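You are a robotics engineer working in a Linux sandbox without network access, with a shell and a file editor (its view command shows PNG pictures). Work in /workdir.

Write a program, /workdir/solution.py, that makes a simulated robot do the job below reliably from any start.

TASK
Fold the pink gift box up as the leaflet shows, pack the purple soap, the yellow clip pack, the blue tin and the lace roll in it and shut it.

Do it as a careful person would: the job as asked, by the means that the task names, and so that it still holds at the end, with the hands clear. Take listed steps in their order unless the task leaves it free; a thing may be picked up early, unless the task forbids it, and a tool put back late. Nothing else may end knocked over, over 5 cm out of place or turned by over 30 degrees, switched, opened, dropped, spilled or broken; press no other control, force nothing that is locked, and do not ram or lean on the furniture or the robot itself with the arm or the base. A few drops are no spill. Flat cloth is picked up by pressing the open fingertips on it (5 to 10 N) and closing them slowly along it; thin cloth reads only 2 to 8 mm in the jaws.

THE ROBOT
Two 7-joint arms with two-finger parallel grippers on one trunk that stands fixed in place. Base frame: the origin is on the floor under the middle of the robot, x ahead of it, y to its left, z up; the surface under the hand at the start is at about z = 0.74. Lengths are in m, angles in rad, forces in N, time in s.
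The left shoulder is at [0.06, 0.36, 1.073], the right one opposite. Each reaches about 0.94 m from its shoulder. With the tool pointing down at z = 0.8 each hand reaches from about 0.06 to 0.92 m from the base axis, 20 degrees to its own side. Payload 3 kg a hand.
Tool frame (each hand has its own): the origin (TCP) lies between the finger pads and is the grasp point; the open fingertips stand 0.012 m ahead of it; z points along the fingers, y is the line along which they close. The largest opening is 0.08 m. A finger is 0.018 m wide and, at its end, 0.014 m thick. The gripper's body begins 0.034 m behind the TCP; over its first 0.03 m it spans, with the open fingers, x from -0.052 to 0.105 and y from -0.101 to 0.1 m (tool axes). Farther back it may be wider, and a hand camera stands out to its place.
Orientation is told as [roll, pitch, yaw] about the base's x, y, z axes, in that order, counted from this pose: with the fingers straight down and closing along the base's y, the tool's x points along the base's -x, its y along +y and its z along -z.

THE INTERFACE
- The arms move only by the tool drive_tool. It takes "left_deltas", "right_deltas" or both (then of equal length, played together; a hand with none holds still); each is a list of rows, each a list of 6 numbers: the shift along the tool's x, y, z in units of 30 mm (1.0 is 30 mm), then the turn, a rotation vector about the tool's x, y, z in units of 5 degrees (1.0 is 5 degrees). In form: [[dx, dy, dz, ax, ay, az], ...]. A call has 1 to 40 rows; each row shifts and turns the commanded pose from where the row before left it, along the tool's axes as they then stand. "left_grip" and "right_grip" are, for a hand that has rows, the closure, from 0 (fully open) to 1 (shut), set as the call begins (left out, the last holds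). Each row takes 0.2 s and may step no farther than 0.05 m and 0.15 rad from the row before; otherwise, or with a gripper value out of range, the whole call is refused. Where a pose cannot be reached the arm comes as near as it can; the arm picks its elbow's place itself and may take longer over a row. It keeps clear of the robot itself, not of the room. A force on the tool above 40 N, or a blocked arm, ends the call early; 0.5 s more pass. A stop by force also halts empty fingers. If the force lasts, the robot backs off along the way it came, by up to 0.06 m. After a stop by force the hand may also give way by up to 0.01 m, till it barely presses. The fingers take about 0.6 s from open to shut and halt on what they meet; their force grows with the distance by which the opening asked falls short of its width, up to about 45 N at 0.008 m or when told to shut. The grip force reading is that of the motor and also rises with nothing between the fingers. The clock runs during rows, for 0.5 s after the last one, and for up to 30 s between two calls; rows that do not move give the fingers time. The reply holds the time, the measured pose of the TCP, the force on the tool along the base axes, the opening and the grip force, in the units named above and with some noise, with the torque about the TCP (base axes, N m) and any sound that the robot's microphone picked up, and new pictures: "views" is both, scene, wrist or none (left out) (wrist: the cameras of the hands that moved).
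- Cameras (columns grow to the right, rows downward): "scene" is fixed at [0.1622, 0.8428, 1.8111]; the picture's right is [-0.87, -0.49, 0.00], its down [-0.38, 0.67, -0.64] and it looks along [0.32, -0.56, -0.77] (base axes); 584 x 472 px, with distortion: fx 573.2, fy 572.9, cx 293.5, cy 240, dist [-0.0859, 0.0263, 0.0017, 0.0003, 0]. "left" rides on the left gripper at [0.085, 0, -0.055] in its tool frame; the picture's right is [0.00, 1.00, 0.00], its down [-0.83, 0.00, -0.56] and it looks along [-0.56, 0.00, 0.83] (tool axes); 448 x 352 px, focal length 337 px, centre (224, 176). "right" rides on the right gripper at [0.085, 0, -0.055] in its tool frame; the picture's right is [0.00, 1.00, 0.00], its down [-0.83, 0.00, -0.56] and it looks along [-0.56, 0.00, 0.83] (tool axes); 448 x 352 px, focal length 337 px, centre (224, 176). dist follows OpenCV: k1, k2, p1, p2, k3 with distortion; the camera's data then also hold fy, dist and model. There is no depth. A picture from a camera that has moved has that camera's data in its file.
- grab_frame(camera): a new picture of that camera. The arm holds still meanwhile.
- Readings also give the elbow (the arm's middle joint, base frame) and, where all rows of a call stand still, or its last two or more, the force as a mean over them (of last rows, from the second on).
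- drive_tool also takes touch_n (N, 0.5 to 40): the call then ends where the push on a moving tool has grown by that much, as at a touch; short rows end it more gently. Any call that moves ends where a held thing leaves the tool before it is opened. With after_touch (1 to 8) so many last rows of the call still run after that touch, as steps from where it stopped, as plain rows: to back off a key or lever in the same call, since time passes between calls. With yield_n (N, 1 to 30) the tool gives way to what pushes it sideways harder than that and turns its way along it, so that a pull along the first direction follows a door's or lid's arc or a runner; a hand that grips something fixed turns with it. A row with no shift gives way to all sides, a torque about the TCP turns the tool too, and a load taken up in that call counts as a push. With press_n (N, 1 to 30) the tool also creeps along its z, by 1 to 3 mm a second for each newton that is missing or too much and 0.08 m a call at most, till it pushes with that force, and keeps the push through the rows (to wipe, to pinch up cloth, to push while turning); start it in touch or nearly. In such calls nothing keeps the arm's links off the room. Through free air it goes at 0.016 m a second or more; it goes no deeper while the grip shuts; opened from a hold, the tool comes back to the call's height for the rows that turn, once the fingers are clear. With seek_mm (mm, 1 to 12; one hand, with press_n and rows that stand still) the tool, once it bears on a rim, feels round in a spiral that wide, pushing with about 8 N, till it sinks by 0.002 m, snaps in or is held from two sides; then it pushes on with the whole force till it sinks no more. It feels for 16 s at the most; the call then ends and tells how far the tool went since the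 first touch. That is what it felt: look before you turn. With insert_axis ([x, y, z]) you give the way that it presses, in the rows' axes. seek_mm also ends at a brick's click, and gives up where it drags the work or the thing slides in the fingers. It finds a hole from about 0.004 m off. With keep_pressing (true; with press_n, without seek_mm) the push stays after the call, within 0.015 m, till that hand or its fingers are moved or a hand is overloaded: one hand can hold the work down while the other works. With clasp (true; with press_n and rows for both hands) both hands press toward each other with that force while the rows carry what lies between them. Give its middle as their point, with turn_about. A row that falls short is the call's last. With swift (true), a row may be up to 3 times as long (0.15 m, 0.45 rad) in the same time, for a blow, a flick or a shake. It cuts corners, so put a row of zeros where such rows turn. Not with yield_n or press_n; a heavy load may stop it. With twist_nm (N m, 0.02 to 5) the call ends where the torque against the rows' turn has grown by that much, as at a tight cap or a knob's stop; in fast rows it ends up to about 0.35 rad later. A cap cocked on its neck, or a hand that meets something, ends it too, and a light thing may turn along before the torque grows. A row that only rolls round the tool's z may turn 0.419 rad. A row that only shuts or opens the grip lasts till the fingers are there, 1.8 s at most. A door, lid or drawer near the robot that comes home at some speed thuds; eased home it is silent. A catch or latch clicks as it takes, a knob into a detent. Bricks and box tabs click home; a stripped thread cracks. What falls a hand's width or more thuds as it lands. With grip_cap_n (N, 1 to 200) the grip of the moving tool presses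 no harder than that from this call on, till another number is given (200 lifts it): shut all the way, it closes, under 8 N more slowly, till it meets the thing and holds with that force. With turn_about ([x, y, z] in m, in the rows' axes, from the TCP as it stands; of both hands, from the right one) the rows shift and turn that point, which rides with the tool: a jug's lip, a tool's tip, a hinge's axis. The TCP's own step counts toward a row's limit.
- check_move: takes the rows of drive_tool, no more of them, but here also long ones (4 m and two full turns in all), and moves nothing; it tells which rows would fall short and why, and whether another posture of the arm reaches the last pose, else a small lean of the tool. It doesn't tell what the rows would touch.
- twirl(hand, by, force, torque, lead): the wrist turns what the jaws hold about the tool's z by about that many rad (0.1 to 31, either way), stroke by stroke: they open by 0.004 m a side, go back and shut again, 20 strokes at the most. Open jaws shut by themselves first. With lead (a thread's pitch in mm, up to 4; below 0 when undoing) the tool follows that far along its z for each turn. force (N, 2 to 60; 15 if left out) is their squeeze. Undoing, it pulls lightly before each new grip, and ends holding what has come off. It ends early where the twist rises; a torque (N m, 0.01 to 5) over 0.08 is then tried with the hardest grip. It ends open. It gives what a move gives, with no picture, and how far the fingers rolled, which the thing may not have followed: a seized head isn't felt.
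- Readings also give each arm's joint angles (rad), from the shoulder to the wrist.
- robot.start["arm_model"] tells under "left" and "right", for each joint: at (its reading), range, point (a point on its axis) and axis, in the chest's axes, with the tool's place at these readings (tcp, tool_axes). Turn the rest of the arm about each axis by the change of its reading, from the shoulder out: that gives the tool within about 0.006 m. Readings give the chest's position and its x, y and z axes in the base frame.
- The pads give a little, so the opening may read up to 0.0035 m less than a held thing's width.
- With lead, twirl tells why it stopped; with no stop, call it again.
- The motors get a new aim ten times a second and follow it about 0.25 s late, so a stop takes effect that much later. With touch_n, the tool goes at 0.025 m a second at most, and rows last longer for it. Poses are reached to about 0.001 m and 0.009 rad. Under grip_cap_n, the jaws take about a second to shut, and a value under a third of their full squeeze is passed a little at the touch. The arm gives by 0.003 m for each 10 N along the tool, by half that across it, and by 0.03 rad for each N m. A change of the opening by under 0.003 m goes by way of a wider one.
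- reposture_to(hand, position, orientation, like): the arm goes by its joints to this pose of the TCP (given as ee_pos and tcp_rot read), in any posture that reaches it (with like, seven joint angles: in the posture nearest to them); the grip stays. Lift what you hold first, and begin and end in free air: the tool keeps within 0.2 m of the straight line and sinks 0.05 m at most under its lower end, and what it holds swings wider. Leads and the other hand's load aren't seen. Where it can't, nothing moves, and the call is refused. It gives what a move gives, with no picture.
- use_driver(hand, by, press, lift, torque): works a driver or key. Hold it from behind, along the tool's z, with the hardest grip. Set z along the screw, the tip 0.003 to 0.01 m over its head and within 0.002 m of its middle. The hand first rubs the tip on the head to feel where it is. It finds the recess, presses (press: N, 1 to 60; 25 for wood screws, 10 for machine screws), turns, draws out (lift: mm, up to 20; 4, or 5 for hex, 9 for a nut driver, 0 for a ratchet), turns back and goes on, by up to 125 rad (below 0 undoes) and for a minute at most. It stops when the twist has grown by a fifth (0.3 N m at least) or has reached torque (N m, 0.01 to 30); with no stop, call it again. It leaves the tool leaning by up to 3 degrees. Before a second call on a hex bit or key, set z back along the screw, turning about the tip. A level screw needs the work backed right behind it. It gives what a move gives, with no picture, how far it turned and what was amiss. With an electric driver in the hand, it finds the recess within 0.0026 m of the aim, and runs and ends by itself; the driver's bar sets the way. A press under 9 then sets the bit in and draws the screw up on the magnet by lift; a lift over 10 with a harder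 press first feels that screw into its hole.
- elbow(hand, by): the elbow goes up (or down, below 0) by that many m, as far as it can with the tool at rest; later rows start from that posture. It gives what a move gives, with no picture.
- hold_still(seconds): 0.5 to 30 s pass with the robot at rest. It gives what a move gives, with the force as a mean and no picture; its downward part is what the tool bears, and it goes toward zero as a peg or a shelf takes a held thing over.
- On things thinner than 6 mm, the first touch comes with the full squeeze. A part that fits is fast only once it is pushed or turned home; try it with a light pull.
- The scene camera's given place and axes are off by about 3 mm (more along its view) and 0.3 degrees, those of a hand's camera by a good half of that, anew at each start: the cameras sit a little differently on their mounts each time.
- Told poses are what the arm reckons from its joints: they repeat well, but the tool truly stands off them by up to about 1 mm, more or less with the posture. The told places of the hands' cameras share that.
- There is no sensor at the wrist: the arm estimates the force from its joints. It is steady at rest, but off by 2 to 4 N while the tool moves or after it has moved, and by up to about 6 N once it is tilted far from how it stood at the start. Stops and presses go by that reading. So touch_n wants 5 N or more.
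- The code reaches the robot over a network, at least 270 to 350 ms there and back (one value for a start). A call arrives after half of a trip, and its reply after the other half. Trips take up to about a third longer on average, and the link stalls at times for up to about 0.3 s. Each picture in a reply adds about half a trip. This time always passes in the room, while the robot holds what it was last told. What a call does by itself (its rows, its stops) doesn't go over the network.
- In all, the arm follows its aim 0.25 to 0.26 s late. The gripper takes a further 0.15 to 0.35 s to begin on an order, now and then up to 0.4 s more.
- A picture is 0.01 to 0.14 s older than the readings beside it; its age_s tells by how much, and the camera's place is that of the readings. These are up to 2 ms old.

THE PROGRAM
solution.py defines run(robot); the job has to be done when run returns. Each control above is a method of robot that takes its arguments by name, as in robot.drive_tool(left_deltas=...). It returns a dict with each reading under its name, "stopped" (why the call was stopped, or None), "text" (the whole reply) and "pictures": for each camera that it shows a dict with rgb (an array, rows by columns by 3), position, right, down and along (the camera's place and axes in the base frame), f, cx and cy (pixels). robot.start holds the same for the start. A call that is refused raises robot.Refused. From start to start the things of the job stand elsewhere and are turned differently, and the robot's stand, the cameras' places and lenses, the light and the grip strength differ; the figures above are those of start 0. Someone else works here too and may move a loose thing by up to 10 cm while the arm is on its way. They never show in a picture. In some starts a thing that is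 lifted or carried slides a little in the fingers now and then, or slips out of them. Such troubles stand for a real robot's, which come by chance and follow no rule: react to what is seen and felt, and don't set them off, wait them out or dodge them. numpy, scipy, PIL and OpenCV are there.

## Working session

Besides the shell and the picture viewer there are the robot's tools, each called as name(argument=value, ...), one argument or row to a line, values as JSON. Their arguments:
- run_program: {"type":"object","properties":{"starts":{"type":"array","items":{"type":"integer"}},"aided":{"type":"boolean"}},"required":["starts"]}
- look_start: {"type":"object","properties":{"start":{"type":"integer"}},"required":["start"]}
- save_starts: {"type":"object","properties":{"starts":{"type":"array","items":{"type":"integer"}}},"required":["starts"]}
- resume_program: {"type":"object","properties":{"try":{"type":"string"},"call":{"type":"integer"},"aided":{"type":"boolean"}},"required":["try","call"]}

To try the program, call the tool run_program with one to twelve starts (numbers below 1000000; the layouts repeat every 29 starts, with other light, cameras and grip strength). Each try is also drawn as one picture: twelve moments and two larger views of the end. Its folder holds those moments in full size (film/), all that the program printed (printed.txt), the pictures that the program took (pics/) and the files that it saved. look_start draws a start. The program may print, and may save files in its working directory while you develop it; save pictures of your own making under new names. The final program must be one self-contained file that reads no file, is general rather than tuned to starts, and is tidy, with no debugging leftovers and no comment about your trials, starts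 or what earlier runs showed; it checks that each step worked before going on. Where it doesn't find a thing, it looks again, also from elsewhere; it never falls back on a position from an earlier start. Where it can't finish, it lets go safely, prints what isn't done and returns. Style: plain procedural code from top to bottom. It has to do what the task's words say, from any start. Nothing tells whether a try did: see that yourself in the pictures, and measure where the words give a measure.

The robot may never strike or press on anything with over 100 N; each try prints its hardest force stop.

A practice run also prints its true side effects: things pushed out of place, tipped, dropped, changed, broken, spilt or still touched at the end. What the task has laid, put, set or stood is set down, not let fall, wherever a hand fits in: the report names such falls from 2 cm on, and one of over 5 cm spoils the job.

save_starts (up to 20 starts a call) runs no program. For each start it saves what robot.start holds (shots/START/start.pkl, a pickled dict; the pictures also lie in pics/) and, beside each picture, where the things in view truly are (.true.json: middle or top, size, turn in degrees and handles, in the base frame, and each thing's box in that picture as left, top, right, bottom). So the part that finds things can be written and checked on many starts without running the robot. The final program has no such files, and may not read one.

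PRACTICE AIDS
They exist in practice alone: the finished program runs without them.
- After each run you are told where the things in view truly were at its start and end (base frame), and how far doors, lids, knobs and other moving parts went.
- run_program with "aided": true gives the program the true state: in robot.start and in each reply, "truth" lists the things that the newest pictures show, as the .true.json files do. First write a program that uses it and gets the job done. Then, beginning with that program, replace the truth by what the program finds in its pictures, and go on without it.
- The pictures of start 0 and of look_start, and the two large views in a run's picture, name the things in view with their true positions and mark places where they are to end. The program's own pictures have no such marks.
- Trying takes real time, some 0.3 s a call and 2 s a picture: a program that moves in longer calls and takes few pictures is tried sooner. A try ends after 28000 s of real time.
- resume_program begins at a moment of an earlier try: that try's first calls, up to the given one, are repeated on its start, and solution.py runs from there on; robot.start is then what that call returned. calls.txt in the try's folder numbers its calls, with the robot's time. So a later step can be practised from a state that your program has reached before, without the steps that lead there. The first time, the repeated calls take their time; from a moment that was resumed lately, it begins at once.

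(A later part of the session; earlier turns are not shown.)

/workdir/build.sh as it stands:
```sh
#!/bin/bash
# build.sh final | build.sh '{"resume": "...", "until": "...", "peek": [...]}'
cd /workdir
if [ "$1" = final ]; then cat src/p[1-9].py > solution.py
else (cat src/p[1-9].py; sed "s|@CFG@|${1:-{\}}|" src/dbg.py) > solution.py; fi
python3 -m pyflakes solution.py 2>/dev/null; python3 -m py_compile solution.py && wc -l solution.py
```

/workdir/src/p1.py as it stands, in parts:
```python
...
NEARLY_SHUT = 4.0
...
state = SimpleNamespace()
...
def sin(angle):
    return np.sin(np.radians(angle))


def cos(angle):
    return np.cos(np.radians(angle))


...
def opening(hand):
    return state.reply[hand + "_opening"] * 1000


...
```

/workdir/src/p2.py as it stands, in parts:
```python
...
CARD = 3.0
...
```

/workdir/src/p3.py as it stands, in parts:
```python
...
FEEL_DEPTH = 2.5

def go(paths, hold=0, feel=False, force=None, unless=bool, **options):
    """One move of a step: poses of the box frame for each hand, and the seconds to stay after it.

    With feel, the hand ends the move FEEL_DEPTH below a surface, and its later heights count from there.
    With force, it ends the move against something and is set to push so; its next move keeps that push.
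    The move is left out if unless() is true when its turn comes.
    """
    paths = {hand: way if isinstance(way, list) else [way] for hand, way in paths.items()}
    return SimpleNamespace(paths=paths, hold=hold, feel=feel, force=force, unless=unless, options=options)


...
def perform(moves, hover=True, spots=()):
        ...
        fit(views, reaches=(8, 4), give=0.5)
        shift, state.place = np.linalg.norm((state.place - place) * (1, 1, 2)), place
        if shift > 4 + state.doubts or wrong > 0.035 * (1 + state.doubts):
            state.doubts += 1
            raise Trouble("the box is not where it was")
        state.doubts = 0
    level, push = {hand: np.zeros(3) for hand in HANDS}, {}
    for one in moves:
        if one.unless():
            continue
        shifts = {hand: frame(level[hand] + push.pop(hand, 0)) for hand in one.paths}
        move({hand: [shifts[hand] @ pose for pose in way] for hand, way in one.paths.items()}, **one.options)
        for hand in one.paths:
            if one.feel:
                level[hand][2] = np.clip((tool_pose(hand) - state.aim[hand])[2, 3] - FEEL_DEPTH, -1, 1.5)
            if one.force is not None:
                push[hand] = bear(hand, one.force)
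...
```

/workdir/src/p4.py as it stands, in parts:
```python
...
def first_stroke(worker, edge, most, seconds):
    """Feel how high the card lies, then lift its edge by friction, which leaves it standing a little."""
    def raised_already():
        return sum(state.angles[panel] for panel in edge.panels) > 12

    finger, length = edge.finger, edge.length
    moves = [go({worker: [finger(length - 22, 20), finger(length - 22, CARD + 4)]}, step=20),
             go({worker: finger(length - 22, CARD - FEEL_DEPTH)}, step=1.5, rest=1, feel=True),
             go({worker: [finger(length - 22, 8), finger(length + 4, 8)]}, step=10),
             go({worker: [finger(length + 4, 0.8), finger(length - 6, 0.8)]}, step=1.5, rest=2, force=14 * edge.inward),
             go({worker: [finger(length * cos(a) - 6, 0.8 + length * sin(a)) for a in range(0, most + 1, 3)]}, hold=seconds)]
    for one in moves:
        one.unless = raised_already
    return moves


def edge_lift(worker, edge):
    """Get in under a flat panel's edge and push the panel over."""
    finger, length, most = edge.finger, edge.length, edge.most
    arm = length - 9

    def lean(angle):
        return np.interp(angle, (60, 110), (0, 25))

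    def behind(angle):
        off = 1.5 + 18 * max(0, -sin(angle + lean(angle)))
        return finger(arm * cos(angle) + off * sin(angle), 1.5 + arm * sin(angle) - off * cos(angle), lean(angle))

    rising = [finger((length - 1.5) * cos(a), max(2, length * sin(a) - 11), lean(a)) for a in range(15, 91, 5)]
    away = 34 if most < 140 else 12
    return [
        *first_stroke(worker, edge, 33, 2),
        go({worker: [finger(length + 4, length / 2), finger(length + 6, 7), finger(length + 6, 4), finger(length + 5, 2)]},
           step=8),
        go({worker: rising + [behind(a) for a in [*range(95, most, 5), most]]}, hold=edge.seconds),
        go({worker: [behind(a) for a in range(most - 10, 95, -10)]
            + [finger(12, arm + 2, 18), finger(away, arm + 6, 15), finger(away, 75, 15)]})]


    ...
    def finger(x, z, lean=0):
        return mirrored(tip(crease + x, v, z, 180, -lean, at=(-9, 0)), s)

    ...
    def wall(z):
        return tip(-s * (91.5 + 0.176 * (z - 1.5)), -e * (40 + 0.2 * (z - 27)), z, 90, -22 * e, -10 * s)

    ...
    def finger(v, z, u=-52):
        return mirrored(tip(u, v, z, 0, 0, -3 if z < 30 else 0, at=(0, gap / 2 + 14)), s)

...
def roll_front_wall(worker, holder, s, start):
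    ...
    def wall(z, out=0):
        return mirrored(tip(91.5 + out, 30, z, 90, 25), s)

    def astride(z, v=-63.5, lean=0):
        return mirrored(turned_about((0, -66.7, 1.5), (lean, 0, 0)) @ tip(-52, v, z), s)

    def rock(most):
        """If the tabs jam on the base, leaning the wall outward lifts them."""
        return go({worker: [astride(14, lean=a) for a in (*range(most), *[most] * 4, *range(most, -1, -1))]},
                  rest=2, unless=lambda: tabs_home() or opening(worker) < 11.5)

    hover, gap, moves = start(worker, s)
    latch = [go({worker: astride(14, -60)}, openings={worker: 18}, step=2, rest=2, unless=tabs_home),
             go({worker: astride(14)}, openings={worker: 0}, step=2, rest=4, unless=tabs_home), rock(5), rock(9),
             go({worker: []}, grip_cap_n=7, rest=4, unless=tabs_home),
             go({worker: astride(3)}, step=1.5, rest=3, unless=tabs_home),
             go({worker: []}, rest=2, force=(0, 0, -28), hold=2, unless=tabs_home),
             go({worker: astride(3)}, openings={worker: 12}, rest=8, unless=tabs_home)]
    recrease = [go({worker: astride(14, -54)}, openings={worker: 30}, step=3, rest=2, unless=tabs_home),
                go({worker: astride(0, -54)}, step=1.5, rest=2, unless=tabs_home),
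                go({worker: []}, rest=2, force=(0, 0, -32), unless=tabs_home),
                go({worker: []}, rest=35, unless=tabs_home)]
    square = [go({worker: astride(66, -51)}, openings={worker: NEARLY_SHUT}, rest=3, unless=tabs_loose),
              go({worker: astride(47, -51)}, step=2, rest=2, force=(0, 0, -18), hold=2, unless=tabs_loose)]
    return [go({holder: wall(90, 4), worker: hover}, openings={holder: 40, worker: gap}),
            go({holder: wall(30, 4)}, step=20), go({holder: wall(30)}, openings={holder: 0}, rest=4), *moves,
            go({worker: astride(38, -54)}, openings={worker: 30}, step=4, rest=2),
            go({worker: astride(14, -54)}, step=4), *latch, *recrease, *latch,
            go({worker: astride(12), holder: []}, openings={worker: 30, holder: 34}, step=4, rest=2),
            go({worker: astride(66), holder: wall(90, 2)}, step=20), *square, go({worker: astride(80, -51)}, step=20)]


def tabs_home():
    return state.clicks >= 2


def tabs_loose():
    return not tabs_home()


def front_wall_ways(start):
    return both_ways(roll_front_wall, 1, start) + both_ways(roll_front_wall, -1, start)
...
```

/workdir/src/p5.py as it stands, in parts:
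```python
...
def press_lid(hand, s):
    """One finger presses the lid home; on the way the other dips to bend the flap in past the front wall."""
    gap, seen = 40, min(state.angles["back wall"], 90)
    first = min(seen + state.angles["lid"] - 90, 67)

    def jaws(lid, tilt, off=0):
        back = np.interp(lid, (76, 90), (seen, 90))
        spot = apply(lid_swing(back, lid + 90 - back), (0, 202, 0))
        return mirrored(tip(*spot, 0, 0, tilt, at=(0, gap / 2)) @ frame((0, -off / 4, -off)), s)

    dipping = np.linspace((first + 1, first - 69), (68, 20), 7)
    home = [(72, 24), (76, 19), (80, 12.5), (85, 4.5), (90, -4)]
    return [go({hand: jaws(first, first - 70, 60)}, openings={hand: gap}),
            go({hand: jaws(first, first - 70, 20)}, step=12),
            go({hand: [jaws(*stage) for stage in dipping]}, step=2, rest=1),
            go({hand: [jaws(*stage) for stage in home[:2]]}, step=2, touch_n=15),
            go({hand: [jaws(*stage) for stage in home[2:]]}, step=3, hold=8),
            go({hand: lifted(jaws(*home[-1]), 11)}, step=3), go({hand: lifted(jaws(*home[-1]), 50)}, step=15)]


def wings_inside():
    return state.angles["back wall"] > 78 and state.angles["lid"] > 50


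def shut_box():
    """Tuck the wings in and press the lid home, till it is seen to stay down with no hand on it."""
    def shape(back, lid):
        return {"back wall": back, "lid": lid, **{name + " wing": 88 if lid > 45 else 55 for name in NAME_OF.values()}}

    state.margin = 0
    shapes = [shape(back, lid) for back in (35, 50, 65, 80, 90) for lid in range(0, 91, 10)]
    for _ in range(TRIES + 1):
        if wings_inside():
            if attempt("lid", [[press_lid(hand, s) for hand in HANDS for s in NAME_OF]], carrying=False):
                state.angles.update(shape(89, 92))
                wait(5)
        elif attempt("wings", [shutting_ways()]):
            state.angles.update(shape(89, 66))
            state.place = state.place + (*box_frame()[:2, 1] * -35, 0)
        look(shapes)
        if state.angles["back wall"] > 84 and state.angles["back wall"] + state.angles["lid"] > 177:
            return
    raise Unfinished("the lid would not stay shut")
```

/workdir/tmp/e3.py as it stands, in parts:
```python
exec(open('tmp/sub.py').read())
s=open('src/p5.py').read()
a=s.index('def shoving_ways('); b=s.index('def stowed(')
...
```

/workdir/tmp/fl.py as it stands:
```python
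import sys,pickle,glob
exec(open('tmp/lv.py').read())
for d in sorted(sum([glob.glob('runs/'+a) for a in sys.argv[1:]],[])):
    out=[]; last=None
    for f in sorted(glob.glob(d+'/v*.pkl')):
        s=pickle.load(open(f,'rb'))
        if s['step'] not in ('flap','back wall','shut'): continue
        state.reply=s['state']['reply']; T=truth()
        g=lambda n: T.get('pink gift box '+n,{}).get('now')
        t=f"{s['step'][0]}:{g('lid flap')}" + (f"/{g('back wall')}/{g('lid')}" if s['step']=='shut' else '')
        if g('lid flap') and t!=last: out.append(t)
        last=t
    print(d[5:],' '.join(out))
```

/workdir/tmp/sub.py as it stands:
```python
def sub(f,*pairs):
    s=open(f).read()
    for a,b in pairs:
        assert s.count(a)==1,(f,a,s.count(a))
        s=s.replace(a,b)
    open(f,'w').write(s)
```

```bash
cd /workdir && python3 - <<'E'
import sys; sys.path.insert(0,'tmp')
from sub import sub
sub('src/p3.py',
('def go(paths, hold=0, feel=False, force=None, unless=bool, **options):','def go(paths, hold=0, feel=False, force=None, **options):'),
('''    The move is left out if unless() is true when its turn comes.
''',''),
('''force=force, unless=unless, options=options)
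''','''force=force, skips=[], options=options)


def unless(condition, *moves):
    """These moves, each to be left out if condition() is true when its turn comes."""
    for one in moves:
        one.skips.append(condition)
    return moves
'''),
('        if one.unless():','        if any(skip() for skip in one.skips):'))
s=open('src/p4.py').read()
a=s.index('    def raised_already():'); b=s.index('def edge_lift')
s=s[:a]+'''    finger, length = edge.finger, edge.length
    return unless(
        lambda: sum(state.angles[panel] for panel in edge.panels) > 12,
        go({worker: [finger(length - 22, 20), finger(length - 22, CARD + 4)]}, step=20),
        go({worker: finger(length - 22, CARD - FEEL_DEPTH)}, step=1.5, rest=1, feel=True),
        go({worker: [finger(length - 22, 8), finger(length + 4, 8)]}, step=10),
        go({worker: [finger(length + 4, 0.8), finger(length - 6, 0.8)]}, step=1.5, rest=2, force=14 * edge.inward),
        go({worker: [finger(length * cos(a) - 6, 0.8 + length * sin(a)) for a in range(0, most + 1, 3)]}, hold=seconds))


'''+s[b:]
a=s.index('    def rock(most):'); b=s.index('def tabs_home')
s=s[:a]+'''    def rock(most):
        """If the tabs jam on the base, leaning the wall outward lifts them."""
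        return go({worker: [astride(14, lean=a) for a in (*range(most), *[most] * 4, *range(most, -1, -1))]}, rest=2)

    hover, gap, moves = start(worker, s)
    latch = unless(tabs_home,
                   go({worker: astride(14, -60)}, openings={worker: 18}, step=2, rest=2),
                   go({worker: astride(14)}, openings={worker: 0}, step=2, rest=4),
                   *unless(lambda: opening(worker) < 11.5, rock(5), rock(9)),
                   go({worker: []}, grip_cap_n=7, rest=4),
                   go({worker: astride(3)}, step=1.5, rest=3),
                   go({worker: []}, rest=2, force=(0, 0, -28), hold=2),
                   go({worker: astride(3)}, openings={worker: 12}, rest=8))
    recrease = unless(tabs_home,
                      go({worker: astride(14, -54)}, openings={worker: 30}, step=3, rest=2),
                      go({worker: astride(0, -54)}, step=1.5, rest=2),
                      go({worker: []}, rest=2, force=(0, 0, -32)),
                      go({worker: []}, rest=35))
    flatten_top = unless(lambda: not tabs_home(),
                         go({worker: astride(66, -51)}, openings={worker: NEARLY_SHUT}, rest=3),
                         go({worker: astride(47, -51)}, step=2, rest=2, force=(0, 0, -18), hold=2),
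                         go({worker: astride(80, -51)}, step=20))
    return [go({holder: wall(90, 4), worker: hover}, openings={holder: 40, worker: gap}),
            go({holder: wall(30, 4)}, step=20), go({holder: wall(30)}, openings={holder: 0}, rest=4), *moves,
            go({worker: astride(38, -54)}, openings={worker: 30}, step=4, rest=2),
            go({worker: astride(14, -54)}, step=4), *latch, *recrease, *latch,
            go({worker: astride(12), holder: []}, openings={worker: 30, holder: 34}, step=4, rest=2),
            go({worker: astride(80), holder: wall(90, 2)}, step=20), *flatten_top]


'''+s[b:]
s=s.replace('''def tabs_loose():
    return not tabs_home()


''','')
open('src/p4.py','w').write(s)
sub('src/p5.py',
('(68, 20), 7)','(68, 26), 7)'),
('home = [(72, 24), (76, 19), (80, 12.5), (85, 4.5), (90, -4)]','home = [(70, 27), (72, 24.5), (76, 19), (80, 12.5), (85, 4.5), (90.5, -4.5)]'),
('home[:2]','home[:3]'),('home[2:]','home[3:]'),
('''    return state.angles["back wall"] > 78 and state.angles["lid"] > 50
''','''    return min(state.angles[panel] for panel in ("back wall", "left wing", "right wing")) > 76 and state.angles["lid"] > 50
'''),
('''        if state.angles["back wall"] > 84 and state.angles["back wall"] + state.angles["lid"] > 177:''',
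 '''        if wings_inside() and state.angles["back wall"] > 84 and state.angles["back wall"] + state.angles["lid"] > 177:'''))
E
./build.sh '{"peek":["shut"],"show":["lid","back wall","flap","wall top"]}'; diff <(cat old/src_092/p[1-9].py) <(cat src/p[1-9].py) | head -190; python3 tmp/fl.py '093*' | cut -c1-90; grep -h "look.*LF=" runs/093_*/log.txt | grep -v BW | cut -c1-120
```

```text
1930 solution.py
867c867
< def go(paths, hold=0, feel=False, force=None, unless=bool, **options):
---
> def go(paths, hold=0, feel=False, force=None, **options):
872d871
<     The move is left out if unless() is true when its turn comes.
875c874,881
<     return SimpleNamespace(paths=paths, hold=hold, feel=feel, force=force, unless=unless, options=options)
---
>     return SimpleNamespace(paths=paths, hold=hold, feel=feel, force=force, skips=[], options=options)
> 
> 
> def unless(condition, *moves):
>     """These moves, each to be left out if condition() is true when its turn comes."""
>     for one in moves:
>         one.skips.append(condition)
>     return moves
1073c1079
<         if one.unless():
---
>         if any(skip() for skip in one.skips):
1137,1139d1142
<     def raised_already():
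<         return sum(state.angles[panel] for panel in edge.panels) > 12
< 
1141,1148c1144,1150
<     moves = [go({worker: [finger(length - 22, 20), finger(length - 22, CARD + 4)]}, step=20),
<              go({worker: finger(length - 22, CARD - FEEL_DEPTH)}, step=1.5, rest=1, feel=True),
<              go({worker: [finger(length - 22, 8), finger(length + 4, 8)]}, step=10),
<              go({worker: [finger(length + 4, 0.8), finger(length - 6, 0.8)]}, step=1.5, rest=2, force=14 * edge.inward),
<              go({worker: [finger(length * cos(a) - 6, 0.8 + length * sin(a)) for a in range(0, most + 1, 3)]}, hold=seconds)]
<     for one in moves:
<         one.unless = raised_already
<     return moves
---
>     return unless(
>         lambda: sum(state.angles[panel] for panel in edge.panels) > 12,
>         go({worker: [finger(length - 22, 20), finger(length - 22, CARD + 4)]}, step=20),
>         go({worker: finger(length - 22, CARD - FEEL_DEPTH)}, step=1.5, rest=1, feel=True),
>         go({worker: [finger(length - 22, 8), finger(length + 4, 8)]}, step=10),
>         go({worker: [finger(length + 4, 0.8), finger(length - 6, 0.8)]}, step=1.5, rest=2, force=14 * edge.inward),
>         go({worker: [finger(length * cos(a) - 6, 0.8 + length * sin(a)) for a in range(0, most + 1, 3)]}, hold=seconds))
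1160d1161
<         out = arm + np.interp(angle, (152, 176), (0, 14))
1162c1163
<         return finger(out * cos(angle) + off * sin(angle), 1.5 + out * sin(angle) - off * cos(angle), lean(angle))
---
>         return finger(arm * cos(angle) + off * sin(angle), 1.5 + arm * sin(angle) - off * cos(angle), lean(angle))
1291,1292c1292
<         return go({worker: [astride(14, lean=a) for a in (*range(most), *[most] * 4, *range(most, -1, -1))]},
<                   rest=2, unless=lambda: tabs_home() or opening(worker) < 11.5)
---
>         return go({worker: [astride(14, lean=a) for a in (*range(most), *[most] * 4, *range(most, -1, -1))]}, rest=2)
1295,1304c1295,1311
<     latch = [go({worker: astride(14, -60)}, openings={worker: 18}, step=2, rest=2, unless=tabs_home),
<              go({worker: astride(14)}, openings={worker: 0}, step=2, rest=4, unless=tabs_home), rock(5), rock(9),
<              go({worker: []}, grip_cap_n=7, rest=4, unless=tabs_home),
<              go({worker: astride(3)}, step=1.5, rest=3, unless=tabs_home),
<              go({worker: []}, rest=2, force=(0, 0, -28), hold=2, unless=tabs_home),
<              go({worker: astride(3)}, openings={worker: 12}, rest=8, unless=tabs_home)]
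<     recrease = [go({worker: astride(14, -54)}, openings={worker: 30}, step=3, rest=2, unless=tabs_home),
<                 go({worker: astride(0, -54)}, step=1.5, rest=2, unless=tabs_home),
<                 go({worker: []}, rest=2, force=(0, 0, -32), unless=tabs_home),
<                 go({worker: []}, rest=35, unless=tabs_home)]
---
>     latch = unless(tabs_home,
>                    go({worker: astride(14, -60)}, openings={worker: 18}, step=2, rest=2),
>                    go({worker: astride(14)}, openings={worker: 0}, step=2, rest=4),
>                    *unless(lambda: opening(worker) < 11.5, rock(5), rock(9)),
>                    go({worker: []}, grip_cap_n=7, rest=4),
>                    go({worker: astride(3)}, step=1.5, rest=3),
>                    go({worker: []}, rest=2, force=(0, 0, -28), hold=2),
>                    go({worker: astride(3)}, openings={worker: 12}, rest=8))
>     recrease = unless(tabs_home,
>                       go({worker: astride(14, -54)}, openings={worker: 30}, step=3, rest=2),
>                       go({worker: astride(0, -54)}, step=1.5, rest=2),
>                       go({worker: []}, rest=2, force=(0, 0, -32)),
>                       go({worker: []}, rest=35))
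>     flatten_top = unless(lambda: not tabs_home(),
>                          go({worker: astride(66, -51)}, openings={worker: NEARLY_SHUT}, rest=3),
>                          go({worker: astride(47, -51)}, step=2, rest=2, force=(0, 0, -18), hold=2),
>                          go({worker: astride(80, -51)}, step=20))
1310c1317
<             go({worker: astride(80), holder: wall(90, 2)}, step=20)]
---
>             go({worker: astride(80), holder: wall(90, 2)}, step=20), *flatten_top]
1322d1328
<     """The flap is creased past square, so that it finds its way in behind the front wall by itself."""
1327c1333
<     return hold_and_lift(worker, holder, press, 60, panel_edge(["flap"], finger, 41.6, 180, 8))
---
>     return hold_and_lift(worker, holder, press, 60, panel_edge(["flap"], finger, 41.6, 157, 8))
1406c1412
<     crease("flap", flap_ways, later[-1:], 102, (98, 120))
---
>     crease("flap", flap_ways, later[-1:], 92, (86, 120))
1738,1743c1744,1761
< def press_lid(hand):
<     def finger(z):
<         return {hand: tip(0, -25, z, 90)}
< 
<     return [go(finger(150), openings={hand: NEARLY_SHUT}), go(finger(115), step=15), go(finger(51), step=3, hold=8),
<             go(finger(62), step=3), go(finger(100), step=15)]
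---
> def press_lid(hand, s):
>     """One finger presses the lid home; on the way the other dips to bend the flap in past the front wall."""
>     gap, seen = 40, min(state.angles["back wall"], 90)
>     first = min(seen + state.angles["lid"] - 90, 67)
> 
>     def jaws(lid, tilt, off=0):
>         back = np.interp(lid, (76, 90), (seen, 90))
>         spot = apply(lid_swing(back, lid + 90 - back), (0, 202, 0))
>         return mirrored(tip(*spot, 0, 0, tilt, at=(0, gap / 2)) @ frame((0, -off / 4, -off)), s)
> 
>     dipping = np.linspace((first + 1, first - 69), (68, 26), 7)
>     home = [(70, 27), (72, 24.5), (76, 19), (80, 12.5), (85, 4.5), (90.5, -4.5)]
>     return [go({hand: jaws(first, first - 70, 60)}, openings={hand: gap}),
>             go({hand: jaws(first, first - 70, 20)}, step=12),
>             go({hand: [jaws(*stage) for stage in dipping]}, step=2, rest=1),
>             go({hand: [jaws(*stage) for stage in home[:3]]}, step=2, touch_n=15),
>             go({hand: [jaws(*stage) for stage in home[3:]]}, step=3, hold=8),
>             go({hand: lifted(jaws(*home[-1]), 11)}, step=3), go({hand: lifted(jaws(*home[-1]), 50)}, step=15)]
1747c1765
<     return state.angles["back wall"] > 78 and state.angles["lid"] > 50
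---
>     return min(state.angles[panel] for panel in ("back wall", "left wing", "right wing")) > 76 and state.angles["lid"] > 50
1759c1777
<             if attempt("lid", [[press_lid(hand) for hand in HANDS]], carrying=False):
---
>             if attempt("lid", [[press_lid(hand, s) for hand in HANDS for s in NAME_OF]], carrying=False):
1766c1784
<         if state.angles["back wall"] > 84 and state.angles["back wall"] + state.angles["lid"] > 177:
---
>         if wings_inside() and state.angles["back wall"] > 84 and state.angles["back wall"] + state.angles["lid"] > 177:
093_start130 f:0.3 f:90.9 b:90.9 b:90.8 b:90.8 s:90.8/None/2.0 s:91.1/88.8/63.9 s:90.9/90.
093_start51 f:0.2 f:92.1 b:92.1 b:92.1 s:92.1/None/None s:92.3/90.1/65.7 s:92.1/90.5/89.0
093_start53 f:0.2 f:91.9 b:91.8 b:91.7 s:91.7/None/8.0 s:91.7/90.4/67.8 s:91.8/90.5/89.5
093_start56 f:0.2 f:91.2 b:91.2 b:91.1 s:91.1/None/5.2 s:91.4/88.7/63.2 s:91.2/90.5/89.8
093_start59 f:0.3 f:91.9 b:91.8 b:91.7 s:91.7/None/8.1 s:92.0/89.6/64.6 s:91.8/90.5/89.4
093_start62 f:0.2 b:91.4 b:91.3 s:91.3/None/1.0 s:91.6/88.0/61.5 s:91.5/90.5/89.4
  look v31 c243 t=692 at[406,97,-49] mm=0.000 err[0.1,0.1,-0.3] IW=99/95 LF=91/91
  look v25 c209 t=585 at[518,59,-50] mm=0.000 err[-0.9,-0.5,0.2] IW=99/94 LF=1/0
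  look v27 c230 t=647 at[520,59,-49] mm=0.000 err[-0.1,-0.9,-0.2] IW=99/94 LF=92/92
  look v27 c252 t=694 at[545,39,-50] mm=0.000 err[1.4,-0.5,0.2] LF=1/0
  look v29 c274 t=757 at[546,39,-50] mm=0.000 err[1.4,0.3,-0.5] LF=92/92
  look v29 c239 t=660 at[394,96,-49] mm=0.000 err[0.5,-0.6,-0.0] IW=99/94 LF=92/91
  look v27 c217 t=618 at[481,-20,-49] mm=0.000 err[0.9,0.2,-0.3] IW=99/95 LF=92/92
  look v31 c244 t=668 at[308,121,-90] mm=0.000 err[-1.4,1.2,-0.2] LF=92
```

```bash
cd /workdir && ./build.sh final && awk 'length>125' solution.py | wc -l && grep -n "truth\|pickle\|open(\|start [0-9]" solution.py
```

```text
1814 solution.py
2
```

run_program(
  starts=[132,133,134,135,136,137,138,139,140,141,142,143],
  aided=false,
)

```text
start 132: the program ran to its end; ended at 1115 s after 375 calls; force stops 0; side effects: none; picture: runs/094_start132/film.png
truly, at the start (base frame, m): pink gift box middle [0.454, 0.184, 0.741], turned 162.0 degrees; purple soap middle [0.608, -0.16, 0.757], turned -87.0 degrees; pink gift box inside top [0.453, 0.182, 0.743], turned 162.0 degrees; yellow clip pack middle [0.613, -0.244, 0.756], turned -87.0 degrees; blue tin middle [0.522, -0.249, 0.757], turned -87.0 degrees; lace roll middle [0.517, -0.165, 0.757], turned -87.0 degrees; board of goods middle [0.568, -0.204, 0.744], turned -87.0 degrees; pink gift box left front ear middle [0.593, 0.236, 0.741], turned to -0.0 degrees (shut 90.0, open 0.0); pink gift box left side middle [0.565, 0.148, 0.741], turned to 0.0 degrees (shut 90.0, open 0.0); pink gift box wall top middle [0.491, 0.297, 0.741], turned to -0.0 degrees (shut 90.0, open 0.0); pink gift box inner wall middle [0.499, 0.323, 0.741], turned to -0.0 degrees (shut 90.0, open 0.0); pink gift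 box front wall middle [0.482, 0.271, 0.741], turned to -0.0 degrees (shut 90.0, open 0.0); box leaflet middle [0.905, 0.138, 0.873], turned -94.0 degrees; pink gift box left back ear middle [0.536, 0.062, 0.741], turned to 0.0 degrees (shut 90.0, open 0.0); pink gift box back wall middle [0.426, 0.097, 0.741], turned to -0.0 degrees (shut 90.0, open 0.0); pink gift box right front ear middle [0.372, 0.308, 0.741], turned to -0.0 degrees (shut 90.0, open 0.0)
truly, at the end (base frame, m): pink gift box left lid wing middle [0.459, 0.165, 0.771], turned to 87.8 degrees (shut 90.0, open 0.0); pink gift box left side middle [0.456, 0.168, 0.766], turned to 89.3 degrees (shut 90.0, open 0.0); pink gift box right lid wing middle [0.52, 0.001, 0.771], turned to 87.9 degrees (shut 90.0, open 0.0); pink gift box right side middle [0.52, -0.004, 0.766], turned to 90.1 degrees (shut 90.0, open 0.0); pink gift box left back ear middle [0.525, 0.165, 0.766], turned to 89.9 degrees (shut 90.0, open 0.0); pink gift box right front ear middle [0.45, 0.002, 0.766], turned to 89.6 degrees (shut 90.0, open 0.0); pink gift box wall top middle [0.428, 0.06, 0.791], turned to 84.3 degrees (shut 90.0, open 0.0); pink gift box lid middle [0.492, 0.084, 0.789], turned to 90.8 degrees (shut 90.0, open 0.0); pink gift box lid flap middle [0.435, 0.063, 0.768], turned to 91.0 degrees (shut 90.0, open 0.0); pink gift box inner wall middle [0.432, 0.061, 0.767], turned to 94.8 degrees (shut 90.0, open 0.0); pink gift box back wall middle [0.55, 0.105, 0.766], turned to 90.4 degrees (shut 90.0, open 0.0); pink gift box front wall middle [0.425, 0.059, 0.766], turned to 89.4 degrees (shut 90.0, open 0.0); board of goods middle [0.568, -0.204, 0.744], turned -87.0 degrees
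truly, parts that move: pink gift box left front ear turns from 90 (shut) to 0 (open) degrees: -0 at the start, -3 to 152.6 on the way, 89.6 at the end; pink gift box left side turns from 90 (shut) to 0 (open) degrees: 0 at the start, 0 to 136 on the way, 89.3 at the end; pink gift box wall top turns from 90 (shut) to 0 (open) degrees: -0 at the start, -0 to 98.4 on the way, 84.3 at the end; pink gift box inner wall turns from 90 (shut) to 0 (open) degrees: -0 at the start, -0 to 108.9 on the way, 94.8 at the end; pink gift box front wall turns from 90 (shut) to 0 (open) degrees: -0 at the start, -0.1 to 90.6 on the way, 89.4 at the end; pink gift box left back ear turns from 90 (shut) to 0 (open) degrees: 0 at the start, -3 to 149.6 on the way, 89.9 at the end; pink gift box back wall turns from 90 (shut) to 0 (open) degrees: -0 at the start, -0.6 to 90.5 on the way, 90.4 at the end; pink gift box right front ear turns from 90 (shut) to 0 (open) degrees: -0 at the start, -2.2 to 151.7 on the way, 89.6 at the end
The box is folded, packed and shut.

start 133: the program ran to its end; ended at 1095 s after 371 calls; force stops 0; side effects: none; picture: runs/094_start133/film.png
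truly, at the start (base frame, m): pink gift box middle [0.631, 0.223, 0.741], turned 13.0 degrees; purple soap middle [0.498, -0.2, 0.757], turned 45.0 degrees; pink gift box inside top [0.63, 0.224, 0.743], turned 13.0 degrees; yellow clip pack middle [0.557, -0.14, 0.756], turned 45.0 degrees; blue tin middle [0.621, -0.205, 0.757], turned 45.0 degrees; lace roll middle [0.562, -0.264, 0.757], turned 45.0 degrees; board of goods middle [0.558, -0.2, 0.744], turned 45.0 degrees; pink gift box front wall middle [0.652, 0.134, 0.741], turned to -0.0 degrees (shut 90.0, open 0.0); pink gift box wall top middle [0.658, 0.107, 0.741], turned to -0.0 degrees (shut 90.0, open 0.0); pink gift box inner wall middle [0.664, 0.08, 0.741], turned to -0.0 degrees (shut 90.0, open 0.0); pink gift box left front ear middle [0.539, 0.106, 0.741], turned to -0.0 degrees (shut 90.0, open 0.0); pink gift box right front ear middle [0.765, 0.159, 0.741], turned to -0.0 degrees (shut 90.0, open 0.0); pink gift box left side middle [0.518, 0.196, 0.741], turned to 0.0 degrees (shut 90.0, open 0.0); pink gift box right side middle [0.744, 0.249, 0.741], turned to 0.0 degrees (shut 90.0, open 0.0); pink gift box back wall middle [0.61, 0.312, 0.741], turned to -0.0 degrees (shut 90.0, open 0.0); pink gift box left back ear middle [0.497, 0.284, 0.741], turned to 0.0 degrees (shut 90.0, open 0.0)
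truly, at the end (base frame, m): pink gift box left lid wing middle [0.458, 0.169, 0.772], turned to 87.7 degrees (shut 90.0, open 0.0); pink gift box right lid wing middle [0.516, 0.004, 0.772], turned to 87.8 degrees (shut 90.0, open 0.0); pink gift box left side middle [0.455, 0.172, 0.766], turned to 89.2 degrees (shut 90.0, open 0.0); pink gift box right side middle [0.516, -0.001, 0.766], turned to 89.4 degrees (shut 90.0, open 0.0); pink gift box left back ear middle [0.523, 0.168, 0.766], turned to 90.0 degrees (shut 90.0, open 0.0); pink gift box right front ear middle [0.446, 0.006, 0.766], turned to 89.6 degrees (shut 90.0, open 0.0); pink gift box wall top middle [0.425, 0.065, 0.791], turned to 85.0 degrees (shut 90.0, open 0.0); pink gift box lid middle [0.49, 0.087, 0.79], turned to 90.2 degrees (shut 90.0, open 0.0); pink gift box lid flap middle [0.433, 0.067, 0.769], turned to 92.2 degrees (shut 90.0, open 0.0); pink gift box back wall middle [0.548, 0.108, 0.766], turned to 90.5 degrees (shut 90.0, open 0.0); pink gift box inner wall middle [0.429, 0.066, 0.767], turned to 94.1 degrees (shut 90.0, open 0.0); pink gift box front wall middle [0.422, 0.063, 0.766], turned to 89.4 degrees (shut 90.0, open 0.0); board of goods middle [0.558, -0.2, 0.744], turned 45.0 degrees
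truly, parts that move: pink gift box front wall turns from 90 (shut) to 0 (open) degrees: -0 at the start, -0.2 to 90.5 on the way, 89.4 at the end; pink gift box wall top turns from 90 (shut) to 0 (open) degrees: -0 at the start, -0 to 98.3 on the way, 85 at the end; pink gift box inner wall turns from 90 (shut) to 0 (open) degrees: -0 at the start, -0 to 107.6 on the way, 94.1 at the end; pink gift box left front ear turns from 90 (shut) to 0 (open) degrees: -0 at the start, -1.2 to 152.3 on the way, 89.6 at the end; pink gift box right front ear turns from 90 (shut) to 0 (open) degrees: -0 at the start, -1.7 to 151.4 on the way, 89.6 at the end; pink gift box left side turns from 90 (shut) to 0 (open) degrees: 0 at the start, 0 to 134.9 on the way, 89.2 at the end; pink gift box right side turns from 90 (shut) to 0 (open) degrees: 0 at the start, -0.1 to 134.9 on the way, 89.4 at the end; pink gift box back wall turns from 90 (shut) to 0 (open) degrees: -0 at the start, -0.7 to 90.5 on the way, 90.5 at the end
on the way to a look: the left arm fell short
The box is folded, packed and shut.

start 134: the program ran to its end; ended at 1198 s after 408 calls; force stops 0; side effects: none; picture: runs/094_start134/film.png
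truly, at the start (base frame, m): pink gift box middle [0.616, 0.093, 0.741], turned 82.0 degrees; purple soap middle [0.601, -0.241, 0.757], turned 167.0 degrees; pink gift box inside top [0.615, 0.094, 0.743], turned 82.0 degrees; lace roll middle [0.622, -0.153, 0.757], turned 167.0 degrees; pink gift box back wall middle [0.526, 0.106, 0.741], turned to -0.0 degrees (shut 90.0, open 0.0); pink gift box lid middle [0.441, 0.118, 0.741], turned to -0.0 degrees (shut 90.0, open 0.0); pink gift box right back ear middle [0.543, 0.221, 0.741], turned to 0.0 degrees (shut 90.0, open 0.0); pink gift box left back ear middle [0.51, -0.009, 0.741], turned to 0.0 degrees (shut 90.0, open 0.0); pink gift box right lid wing middle [0.453, 0.223, 0.741], turned to 0.0 degrees (shut 90.0, open 0.0); pink gift box left lid wing middle [0.423, 0.015, 0.741], turned to 0.0 degrees (shut 90.0, open 0.0); pink gift box lid flap middle [0.36, 0.13, 0.741], turned to 0.0 degrees (shut 90.0, open 0.0); pink gift box right side middle [0.633, 0.208, 0.741], turned to 0.0 degrees (shut 90.0, open 0.0); pink gift box left side middle [0.6, -0.022, 0.741], turned to 0.0 degrees (shut 90.0, open 0.0); pink gift box front wall middle [0.707, 0.08, 0.741], turned to -0.0 degrees (shut 90.0, open 0.0); pink gift box wall top middle [0.734, 0.076, 0.741], turned to -0.0 degrees (shut 90.0, open 0.0); pink gift box right front ear middle [0.724, 0.195, 0.741], turned to -0.0 degrees (shut 90.0, open 0.0)
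truly, at the end (base frame, m): pink gift box left lid wing middle [0.452, 0.166, 0.771], turned to 87.8 degrees (shut 90.0, open 0.0); pink gift box right lid wing middle [0.509, 0.0, 0.771], turned to 87.9 degrees (shut 90.0, open 0.0); pink gift box right side middle [0.508, -0.004, 0.766], turned to 89.9 degrees (shut 90.0, open 0.0); pink gift box left side middle [0.449, 0.169, 0.766], turned to 89.7 degrees (shut 90.0, open 0.0); pink gift box right front ear middle [0.439, 0.003, 0.766], turned to 89.6 degrees (shut 90.0, open 0.0); pink gift box left back ear middle [0.518, 0.163, 0.766], turned to 90.0 degrees (shut 90.0, open 0.0); pink gift box wall top middle [0.418, 0.062, 0.791], turned to 80.3 degrees (shut 90.0, open 0.0); pink gift box lid middle [0.483, 0.084, 0.79], turned to 90.2 degrees (shut 90.0, open 0.0); pink gift box lid flap middle [0.426, 0.064, 0.769], turned to 91.4 degrees (shut 90.0, open 0.0); pink gift box inner wall middle [0.422, 0.063, 0.768], turned to 98.7 degrees (shut 90.0, open 0.0); pink gift box front wall middle [0.415, 0.061, 0.766], turned to 89.5 degrees (shut 90.0, open 0.0); pink gift box back wall middle [0.541, 0.104, 0.766], turned to 90.5 degrees (shut 90.0, open 0.0); board of goods middle [0.57, -0.19, 0.744], turned 167.0 degrees
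truly, parts that move: pink gift box back wall turns from 90 (shut) to 0 (open) degrees: -0 at the start, -0.7 to 90.5 on the way, 90.5 at the end; pink gift box lid turns from 90 (shut) to 0 (open) degrees: -0 at the start, -0.1 to 90.2 on the way, 90.2 at the end; pink gift box right back ear turns from 90 (shut) to 0 (open) degrees: 0 at the start, -3 to 149.7 on the way, 90 at the end; pink gift box left back ear turns from 90 (shut) to 0 (open) degrees: 0 at the start, -0.1 to 149.6 on the way, 90 at the end; pink gift box right lid wing turns from 90 (shut) to 0 (open) degrees: 0 at the start, 0 to 98.9 on the way, 87.9 at the end; pink gift box left lid wing turns from 90 (shut) to 0 (open) degrees: 0 at the start, 0 to 96.8 on the way, 87.8 at the end; pink gift box lid flap turns from 90 (shut) to 0 (open) degrees: 0 at the start, 0 to 153.7 on the way, 91.4 at the end; pink gift box right side turns from 90 (shut) to 0 (open) degrees: 0 at the start, 0 to 136 on the way, 89.9 at the end
on the way to a look: the left arm fell short
lace roll: the jaws did not close on it squarely
The box is folded, packed and shut.

start 135: the program ran to its end; ended at 1112 s after 379 calls; force stops 0; side effects: none; picture: runs/094_start135/film.png
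truly, at the start (base frame, m): pink gift box middle [0.415, 0.099, 0.741], turned -78.0 degrees; purple soap middle [0.46, -0.327, 0.757], turned 138.0 degrees; pink gift box inside top [0.416, 0.099, 0.743], turned -78.0 degrees; yellow clip pack middle [0.398, -0.27, 0.756], turned 138.0 degrees; blue tin middle [0.46, -0.203, 0.757], turned 138.0 degrees; lace roll middle [0.522, -0.26, 0.757], turned 138.0 degrees; pink gift box right back ear middle [0.527, 0.004, 0.741], turned to 0.0 degrees (shut 90.0, open 0.0); pink gift box right side middle [0.438, -0.015, 0.741], turned to 0.0 degrees (shut 90.0, open 0.0); pink gift box back wall middle [0.504, 0.117, 0.741], turned to -0.0 degrees (shut 90.0, open 0.0); pink gift box right lid wing middle [0.612, 0.033, 0.741], turned to 0.0 degrees (shut 90.0, open 0.0); pink gift box lid middle [0.588, 0.135, 0.741], turned to -0.0 degrees (shut 90.0, open 0.0); pink gift box right front ear middle [0.348, -0.033, 0.741], turned to -0.0 degrees (shut 90.0, open 0.0); board of goods middle [0.458, -0.267, 0.744], turned 138.0 degrees; pink gift box front wall middle [0.325, 0.08, 0.741], turned to -0.0 degrees (shut 90.0, open 0.0); pink gift box wall top middle [0.298, 0.075, 0.741], turned to -0.0 degrees (shut 90.0, open 0.0); pink gift box left back ear middle [0.48, 0.231, 0.741], turned to 0.0 degrees (shut 90.0, open 0.0)
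truly, at the end (base frame, m): pink gift box left lid wing middle [0.435, 0.17, 0.771], turned to 87.9 degrees (shut 90.0, open 0.0); pink gift box right lid wing middle [0.493, 0.005, 0.771], turned to 87.8 degrees (shut 90.0, open 0.0); pink gift box left side middle [0.432, 0.173, 0.766], turned to 90.2 degrees (shut 90.0, open 0.0); pink gift box right side middle [0.493, 0.001, 0.766], turned to 89.6 degrees (shut 90.0, open 0.0); pink gift box right front ear middle [0.423, 0.007, 0.766], turned to 89.6 degrees (shut 90.0, open 0.0); pink gift box left back ear middle [0.501, 0.168, 0.766], turned to 90.0 degrees (shut 90.0, open 0.0); pink gift box wall top middle [0.402, 0.066, 0.791], turned to 85.7 degrees (shut 90.0, open 0.0); pink gift box lid middle [0.466, 0.089, 0.789], turned to 90.5 degrees (shut 90.0, open 0.0); pink gift box lid flap middle [0.409, 0.068, 0.768], turned to 90.5 degrees (shut 90.0, open 0.0); pink gift box inner wall middle [0.406, 0.067, 0.767], turned to 93.4 degrees (shut 90.0, open 0.0); pink gift box front wall middle [0.399, 0.065, 0.766], turned to 89.4 degrees (shut 90.0, open 0.0); pink gift box back wall middle [0.525, 0.109, 0.766], turned to 90.5 degrees (shut 90.0, open 0.0); board of goods middle [0.458, -0.267, 0.744], turned 138.0 degrees
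truly, parts that move: pink gift box right back ear turns from 90 (shut) to 0 (open) degrees: 0 at the start, -1.2 to 150.4 on the way, 90 at the end; pink gift box right side turns from 90 (shut) to 0 (open) degrees: 0 at the start, 0 to 134.8 on the way, 89.6 at the end; pink gift box back wall turns from 90 (shut) to 0 (open) degrees: -0 at the start, -0.5 to 90.5 on the way, 90.5 at the end; pink gift box right lid wing turns from 90 (shut) to 0 (open) degrees: 0 at the start, 0 to 97 on the way, 87.8 at the end; pink gift box lid turns from 90 (shut) to 0 (open) degrees: -0 at the start, -0 to 90.5 on the way, 90.5 at the end; pink gift box right front ear turns from 90 (shut) to 0 (open) degrees: -0 at the start, -1.2 to 153.3 on the way, 89.6 at the end; pink gift box front wall turns from 90 (shut) to 0 (open) degrees: -0 at the start, -0 to 90.5 on the way, 89.4 at the end; pink gift box wall top turns from 90 (shut) to 0 (open) degrees: -0 at the start, -0 to 98.2 on the way, 85.7 at the end
The box is folded, packed and shut.

start 136: the program ran to its end; ended at 1168 s after 398 calls; force stops 0; side effects: none; picture: runs/094_start136/film.png
truly, at the start (base frame, m): pink gift box middle [0.507, 0.322, 0.741], turned 51.0 degrees; purple soap middle [0.521, -0.179, 0.757], turned -161.0 degrees; pink gift box inside top [0.505, 0.323, 0.743], turned 51.0 degrees; yellow clip pack middle [0.442, -0.207, 0.756], turned -161.0 degrees; blue tin middle [0.412, -0.12, 0.757], turned -161.0 degrees; lace roll middle [0.492, -0.093, 0.757], turned -161.0 degrees; board of goods middle [0.468, -0.152, 0.744], turned -161.0 degrees; pink gift box left front ear middle [0.505, 0.174, 0.741], turned to -0.0 degrees (shut 90.0, open 0.0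); pink gift box front wall middle [0.577, 0.264, 0.741], turned to -0.0 degrees (shut 90.0, open 0.0); pink gift box left side middle [0.433, 0.233, 0.741], turned to 0.0 degrees (shut 90.0, open 0.0); pink gift box wall top middle [0.599, 0.247, 0.741], turned to -0.0 degrees (shut 90.0, open 0.0); pink gift box inner wall middle [0.62, 0.229, 0.741], turned to -0.0 degrees (shut 90.0, open 0.0); pink gift box left back ear middle [0.363, 0.29, 0.741], turned to 0.0 degrees (shut 90.0, open 0.0); pink gift box back wall middle [0.436, 0.38, 0.741], turned to -0.0 degrees (shut 90.0, open 0.0); pink gift box right front ear middle [0.652, 0.353, 0.741], turned to -0.0 degrees (shut 90.0, open 0.0); pink gift box right side middle [0.58, 0.412, 0.741], turned to 0.0 degrees (shut 90.0, open 0.0)
truly, at the end (base frame, m): pink gift box middle [0.458, 0.082, 0.741], turned -70.0 degrees; pink gift box left lid wing middle [0.43, 0.165, 0.771], turned to 87.9 degrees (shut 90.0, open 0.0); pink gift box right lid wing middle [0.489, 0.0, 0.771], turned to 87.7 degrees (shut 90.0, open 0.0); pink gift box left side middle [0.427, 0.168, 0.766], turned to 90.1 degrees (shut 90.0, open 0.0); pink gift box right side middle [0.489, -0.005, 0.766], turned to 89.2 degrees (shut 90.0, open 0.0); pink gift box right front ear middle [0.419, 0.001, 0.766], turned to 89.6 degrees (shut 90.0, open 0.0); pink gift box left back ear middle [0.496, 0.163, 0.766], turned to 89.9 degrees (shut 90.0, open 0.0); board of goods middle [0.468, -0.152, 0.744], turned -161.0 degrees; pink gift box wall top middle [0.398, 0.06, 0.791], turned to 84.1 degrees (shut 90.0, open 0.0); pink gift box lid middle [0.462, 0.083, 0.79], turned to 90.3 degrees (shut 90.0, open 0.0); pink gift box lid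 flap middle [0.405, 0.063, 0.769], turned to 91.2 degrees (shut 90.0, open 0.0); pink gift box inner wall middle [0.402, 0.062, 0.767], turned to 95.0 degrees (shut 90.0, open 0.0); pink gift box front wall middle [0.395, 0.059, 0.766], turned to 89.4 degrees (shut 90.0, open 0.0); pink gift box back wall middle [0.52, 0.104, 0.766], turned to 90.4 degrees (shut 90.0, open 0.0); box leaflet middle [0.866, 0.238, 0.873], turned -91.0 degrees
truly, parts that move: pink gift box left front ear turns from 90 (shut) to 0 (open) degrees: -0 at the start, -1.3 to 150.8 on the way, 89.6 at the end; pink gift box front wall turns from 90 (shut) to 0 (open) degrees: -0 at the start, -0.1 to 90.6 on the way, 89.4 at the end; pink gift box left side turns from 90 (shut) to 0 (open) degrees: 0 at the start, 0 to 134.9 on the way, 90.1 at the end; pink gift box wall top turns from 90 (shut) to 0 (open) degrees: -0 at the start, -0 to 97.8 on the way, 84.1 at the end; pink gift box inner wall turns from 90 (shut) to 0 (open) degrees: -0 at the start, -0 to 108.5 on the way, 95 at the end; pink gift box left back ear turns from 90 (shut) to 0 (open) degrees: 0 at the start, -1.3 to 150.4 on the way, 89.9 at the end; pink gift box back wall turns from 90 (shut) to 0 (open) degrees: -0 at the start, -0.5 to 90.5 on the way, 90.4 at the end; pink gift box right front ear turns from 90 (shut) to 0 (open) degrees: -0 at the start, -2.5 to 150.8 on the way, 89.6 at the end
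on the way to a look: the left arm fell short
The box is folded, packed and shut.

start 137: the program ran to its end; ended at 1095 s after 368 calls; force stops 0; side effects: none; picture: runs/094_start137/film.png
truly, at the start (base frame, m): pink gift box middle [0.608, 0.079, 0.741], turned 28.0 degrees; purple soap middle [0.477, -0.31, 0.757], turned 102.0 degrees; pink gift box inside top [0.607, 0.08, 0.743], turned 28.0 degrees; yellow clip pack middle [0.46, -0.228, 0.756], turned 102.0 degrees; blue tin middle [0.549, -0.21, 0.757], turned 102.0 degrees; lace roll middle [0.566, -0.292, 0.757], turned 102.0 degrees; pink gift box right back ear middle [0.668, 0.213, 0.741], turned to 0.0 degrees (shut 90.0, open 0.0); pink gift box right side middle [0.711, 0.133, 0.741], turned to 0.0 degrees (shut 90.0, open 0.0); pink gift box back wall middle [0.566, 0.16, 0.741], turned to -0.0 degrees (shut 90.0, open 0.0); pink gift box right lid wing middle [0.617, 0.287, 0.741], turned to 0.0 degrees (shut 90.0, open 0.0); pink gift box lid middle [0.526, 0.236, 0.741], turned to -0.0 degrees (shut 90.0, open 0.0); pink gift box right front ear middle [0.754, 0.051, 0.741], turned to -0.0 degrees (shut 90.0, open 0.0); board of goods middle [0.51, -0.261, 0.744], turned 102.0 degrees; pink gift box front wall middle [0.651, -0.002, 0.741], turned to -0.0 degrees (shut 90.0, open 0.0); pink gift box left back ear middle [0.463, 0.105, 0.741], turned to 0.0 degrees (shut 90.0, open 0.0); pink gift box lid flap middle [0.488, 0.308, 0.741], turned to 0.0 degrees (shut 90.0, open 0.0)
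truly, at the end (base frame, m): pink gift box left lid wing middle [0.453, 0.164, 0.771], turned to 87.7 degrees (shut 90.0, open 0.0); pink gift box right lid wing middle [0.515, 0.0, 0.771], turned to 87.8 degrees (shut 90.0, open 0.0); pink gift box left side middle [0.45, 0.167, 0.766], turned to 89.2 degrees (shut 90.0, open 0.0); pink gift box right side middle [0.514, -0.005, 0.766], turned to 89.7 degrees (shut 90.0, open 0.0); pink gift box left back ear middle [0.519, 0.164, 0.766], turned to 90.0 degrees (shut 90.0, open 0.0); pink gift box right front ear middle [0.445, 0.001, 0.766], turned to 89.6 degrees (shut 90.0, open 0.0); pink gift box wall top middle [0.423, 0.059, 0.791], turned to 85.1 degrees (shut 90.0, open 0.0); pink gift box lid middle [0.486, 0.083, 0.79], turned to 90.3 degrees (shut 90.0, open 0.0); pink gift box lid flap middle [0.43, 0.062, 0.769], turned to 92.2 degrees (shut 90.0, open 0.0); pink gift box inner wall middle [0.426, 0.06, 0.767], turned to 94.0 degrees (shut 90.0, open 0.0); pink gift box front wall middle [0.42, 0.058, 0.766], turned to 89.4 degrees (shut 90.0, open 0.0); pink gift box back wall middle [0.544, 0.104, 0.766], turned to 90.5 degrees (shut 90.0, open 0.0); board of goods middle [0.51, -0.261, 0.744], turned 102.0 degrees
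truly, parts that move: pink gift box right back ear turns from 90 (shut) to 0 (open) degrees: 0 at the start, -4.6 to 149.6 on the way, 90 at the end; pink gift box right side turns from 90 (shut) to 0 (open) degrees: 0 at the start, 0 to 136.8 on the way, 89.7 at the end; pink gift box back wall turns from 90 (shut) to 0 (open) degrees: -0 at the start, -0.7 to 90.5 on the way, 90.5 at the end; pink gift box right lid wing turns from 90 (shut) to 0 (open) degrees: 0 at the start, 0 to 96.6 on the way, 87.8 at the end; pink gift box lid turns from 90 (shut) to 0 (open) degrees: -0 at the start, -0.1 to 90.3 on the way, 90.3 at the end; pink gift box right front ear turns from 90 (shut) to 0 (open) degrees: -0 at the start, -4.6 to 152.7 on the way, 89.6 at the end; pink gift box front wall turns from 90 (shut) to 0 (open) degrees: -0 at the start, -0 to 90.6 on the way, 89.4 at the end; pink gift box left back ear turns from 90 (shut) to 0 (open) degrees: 0 at the start, -0.6 to 149.9 on the way, 90 at the end
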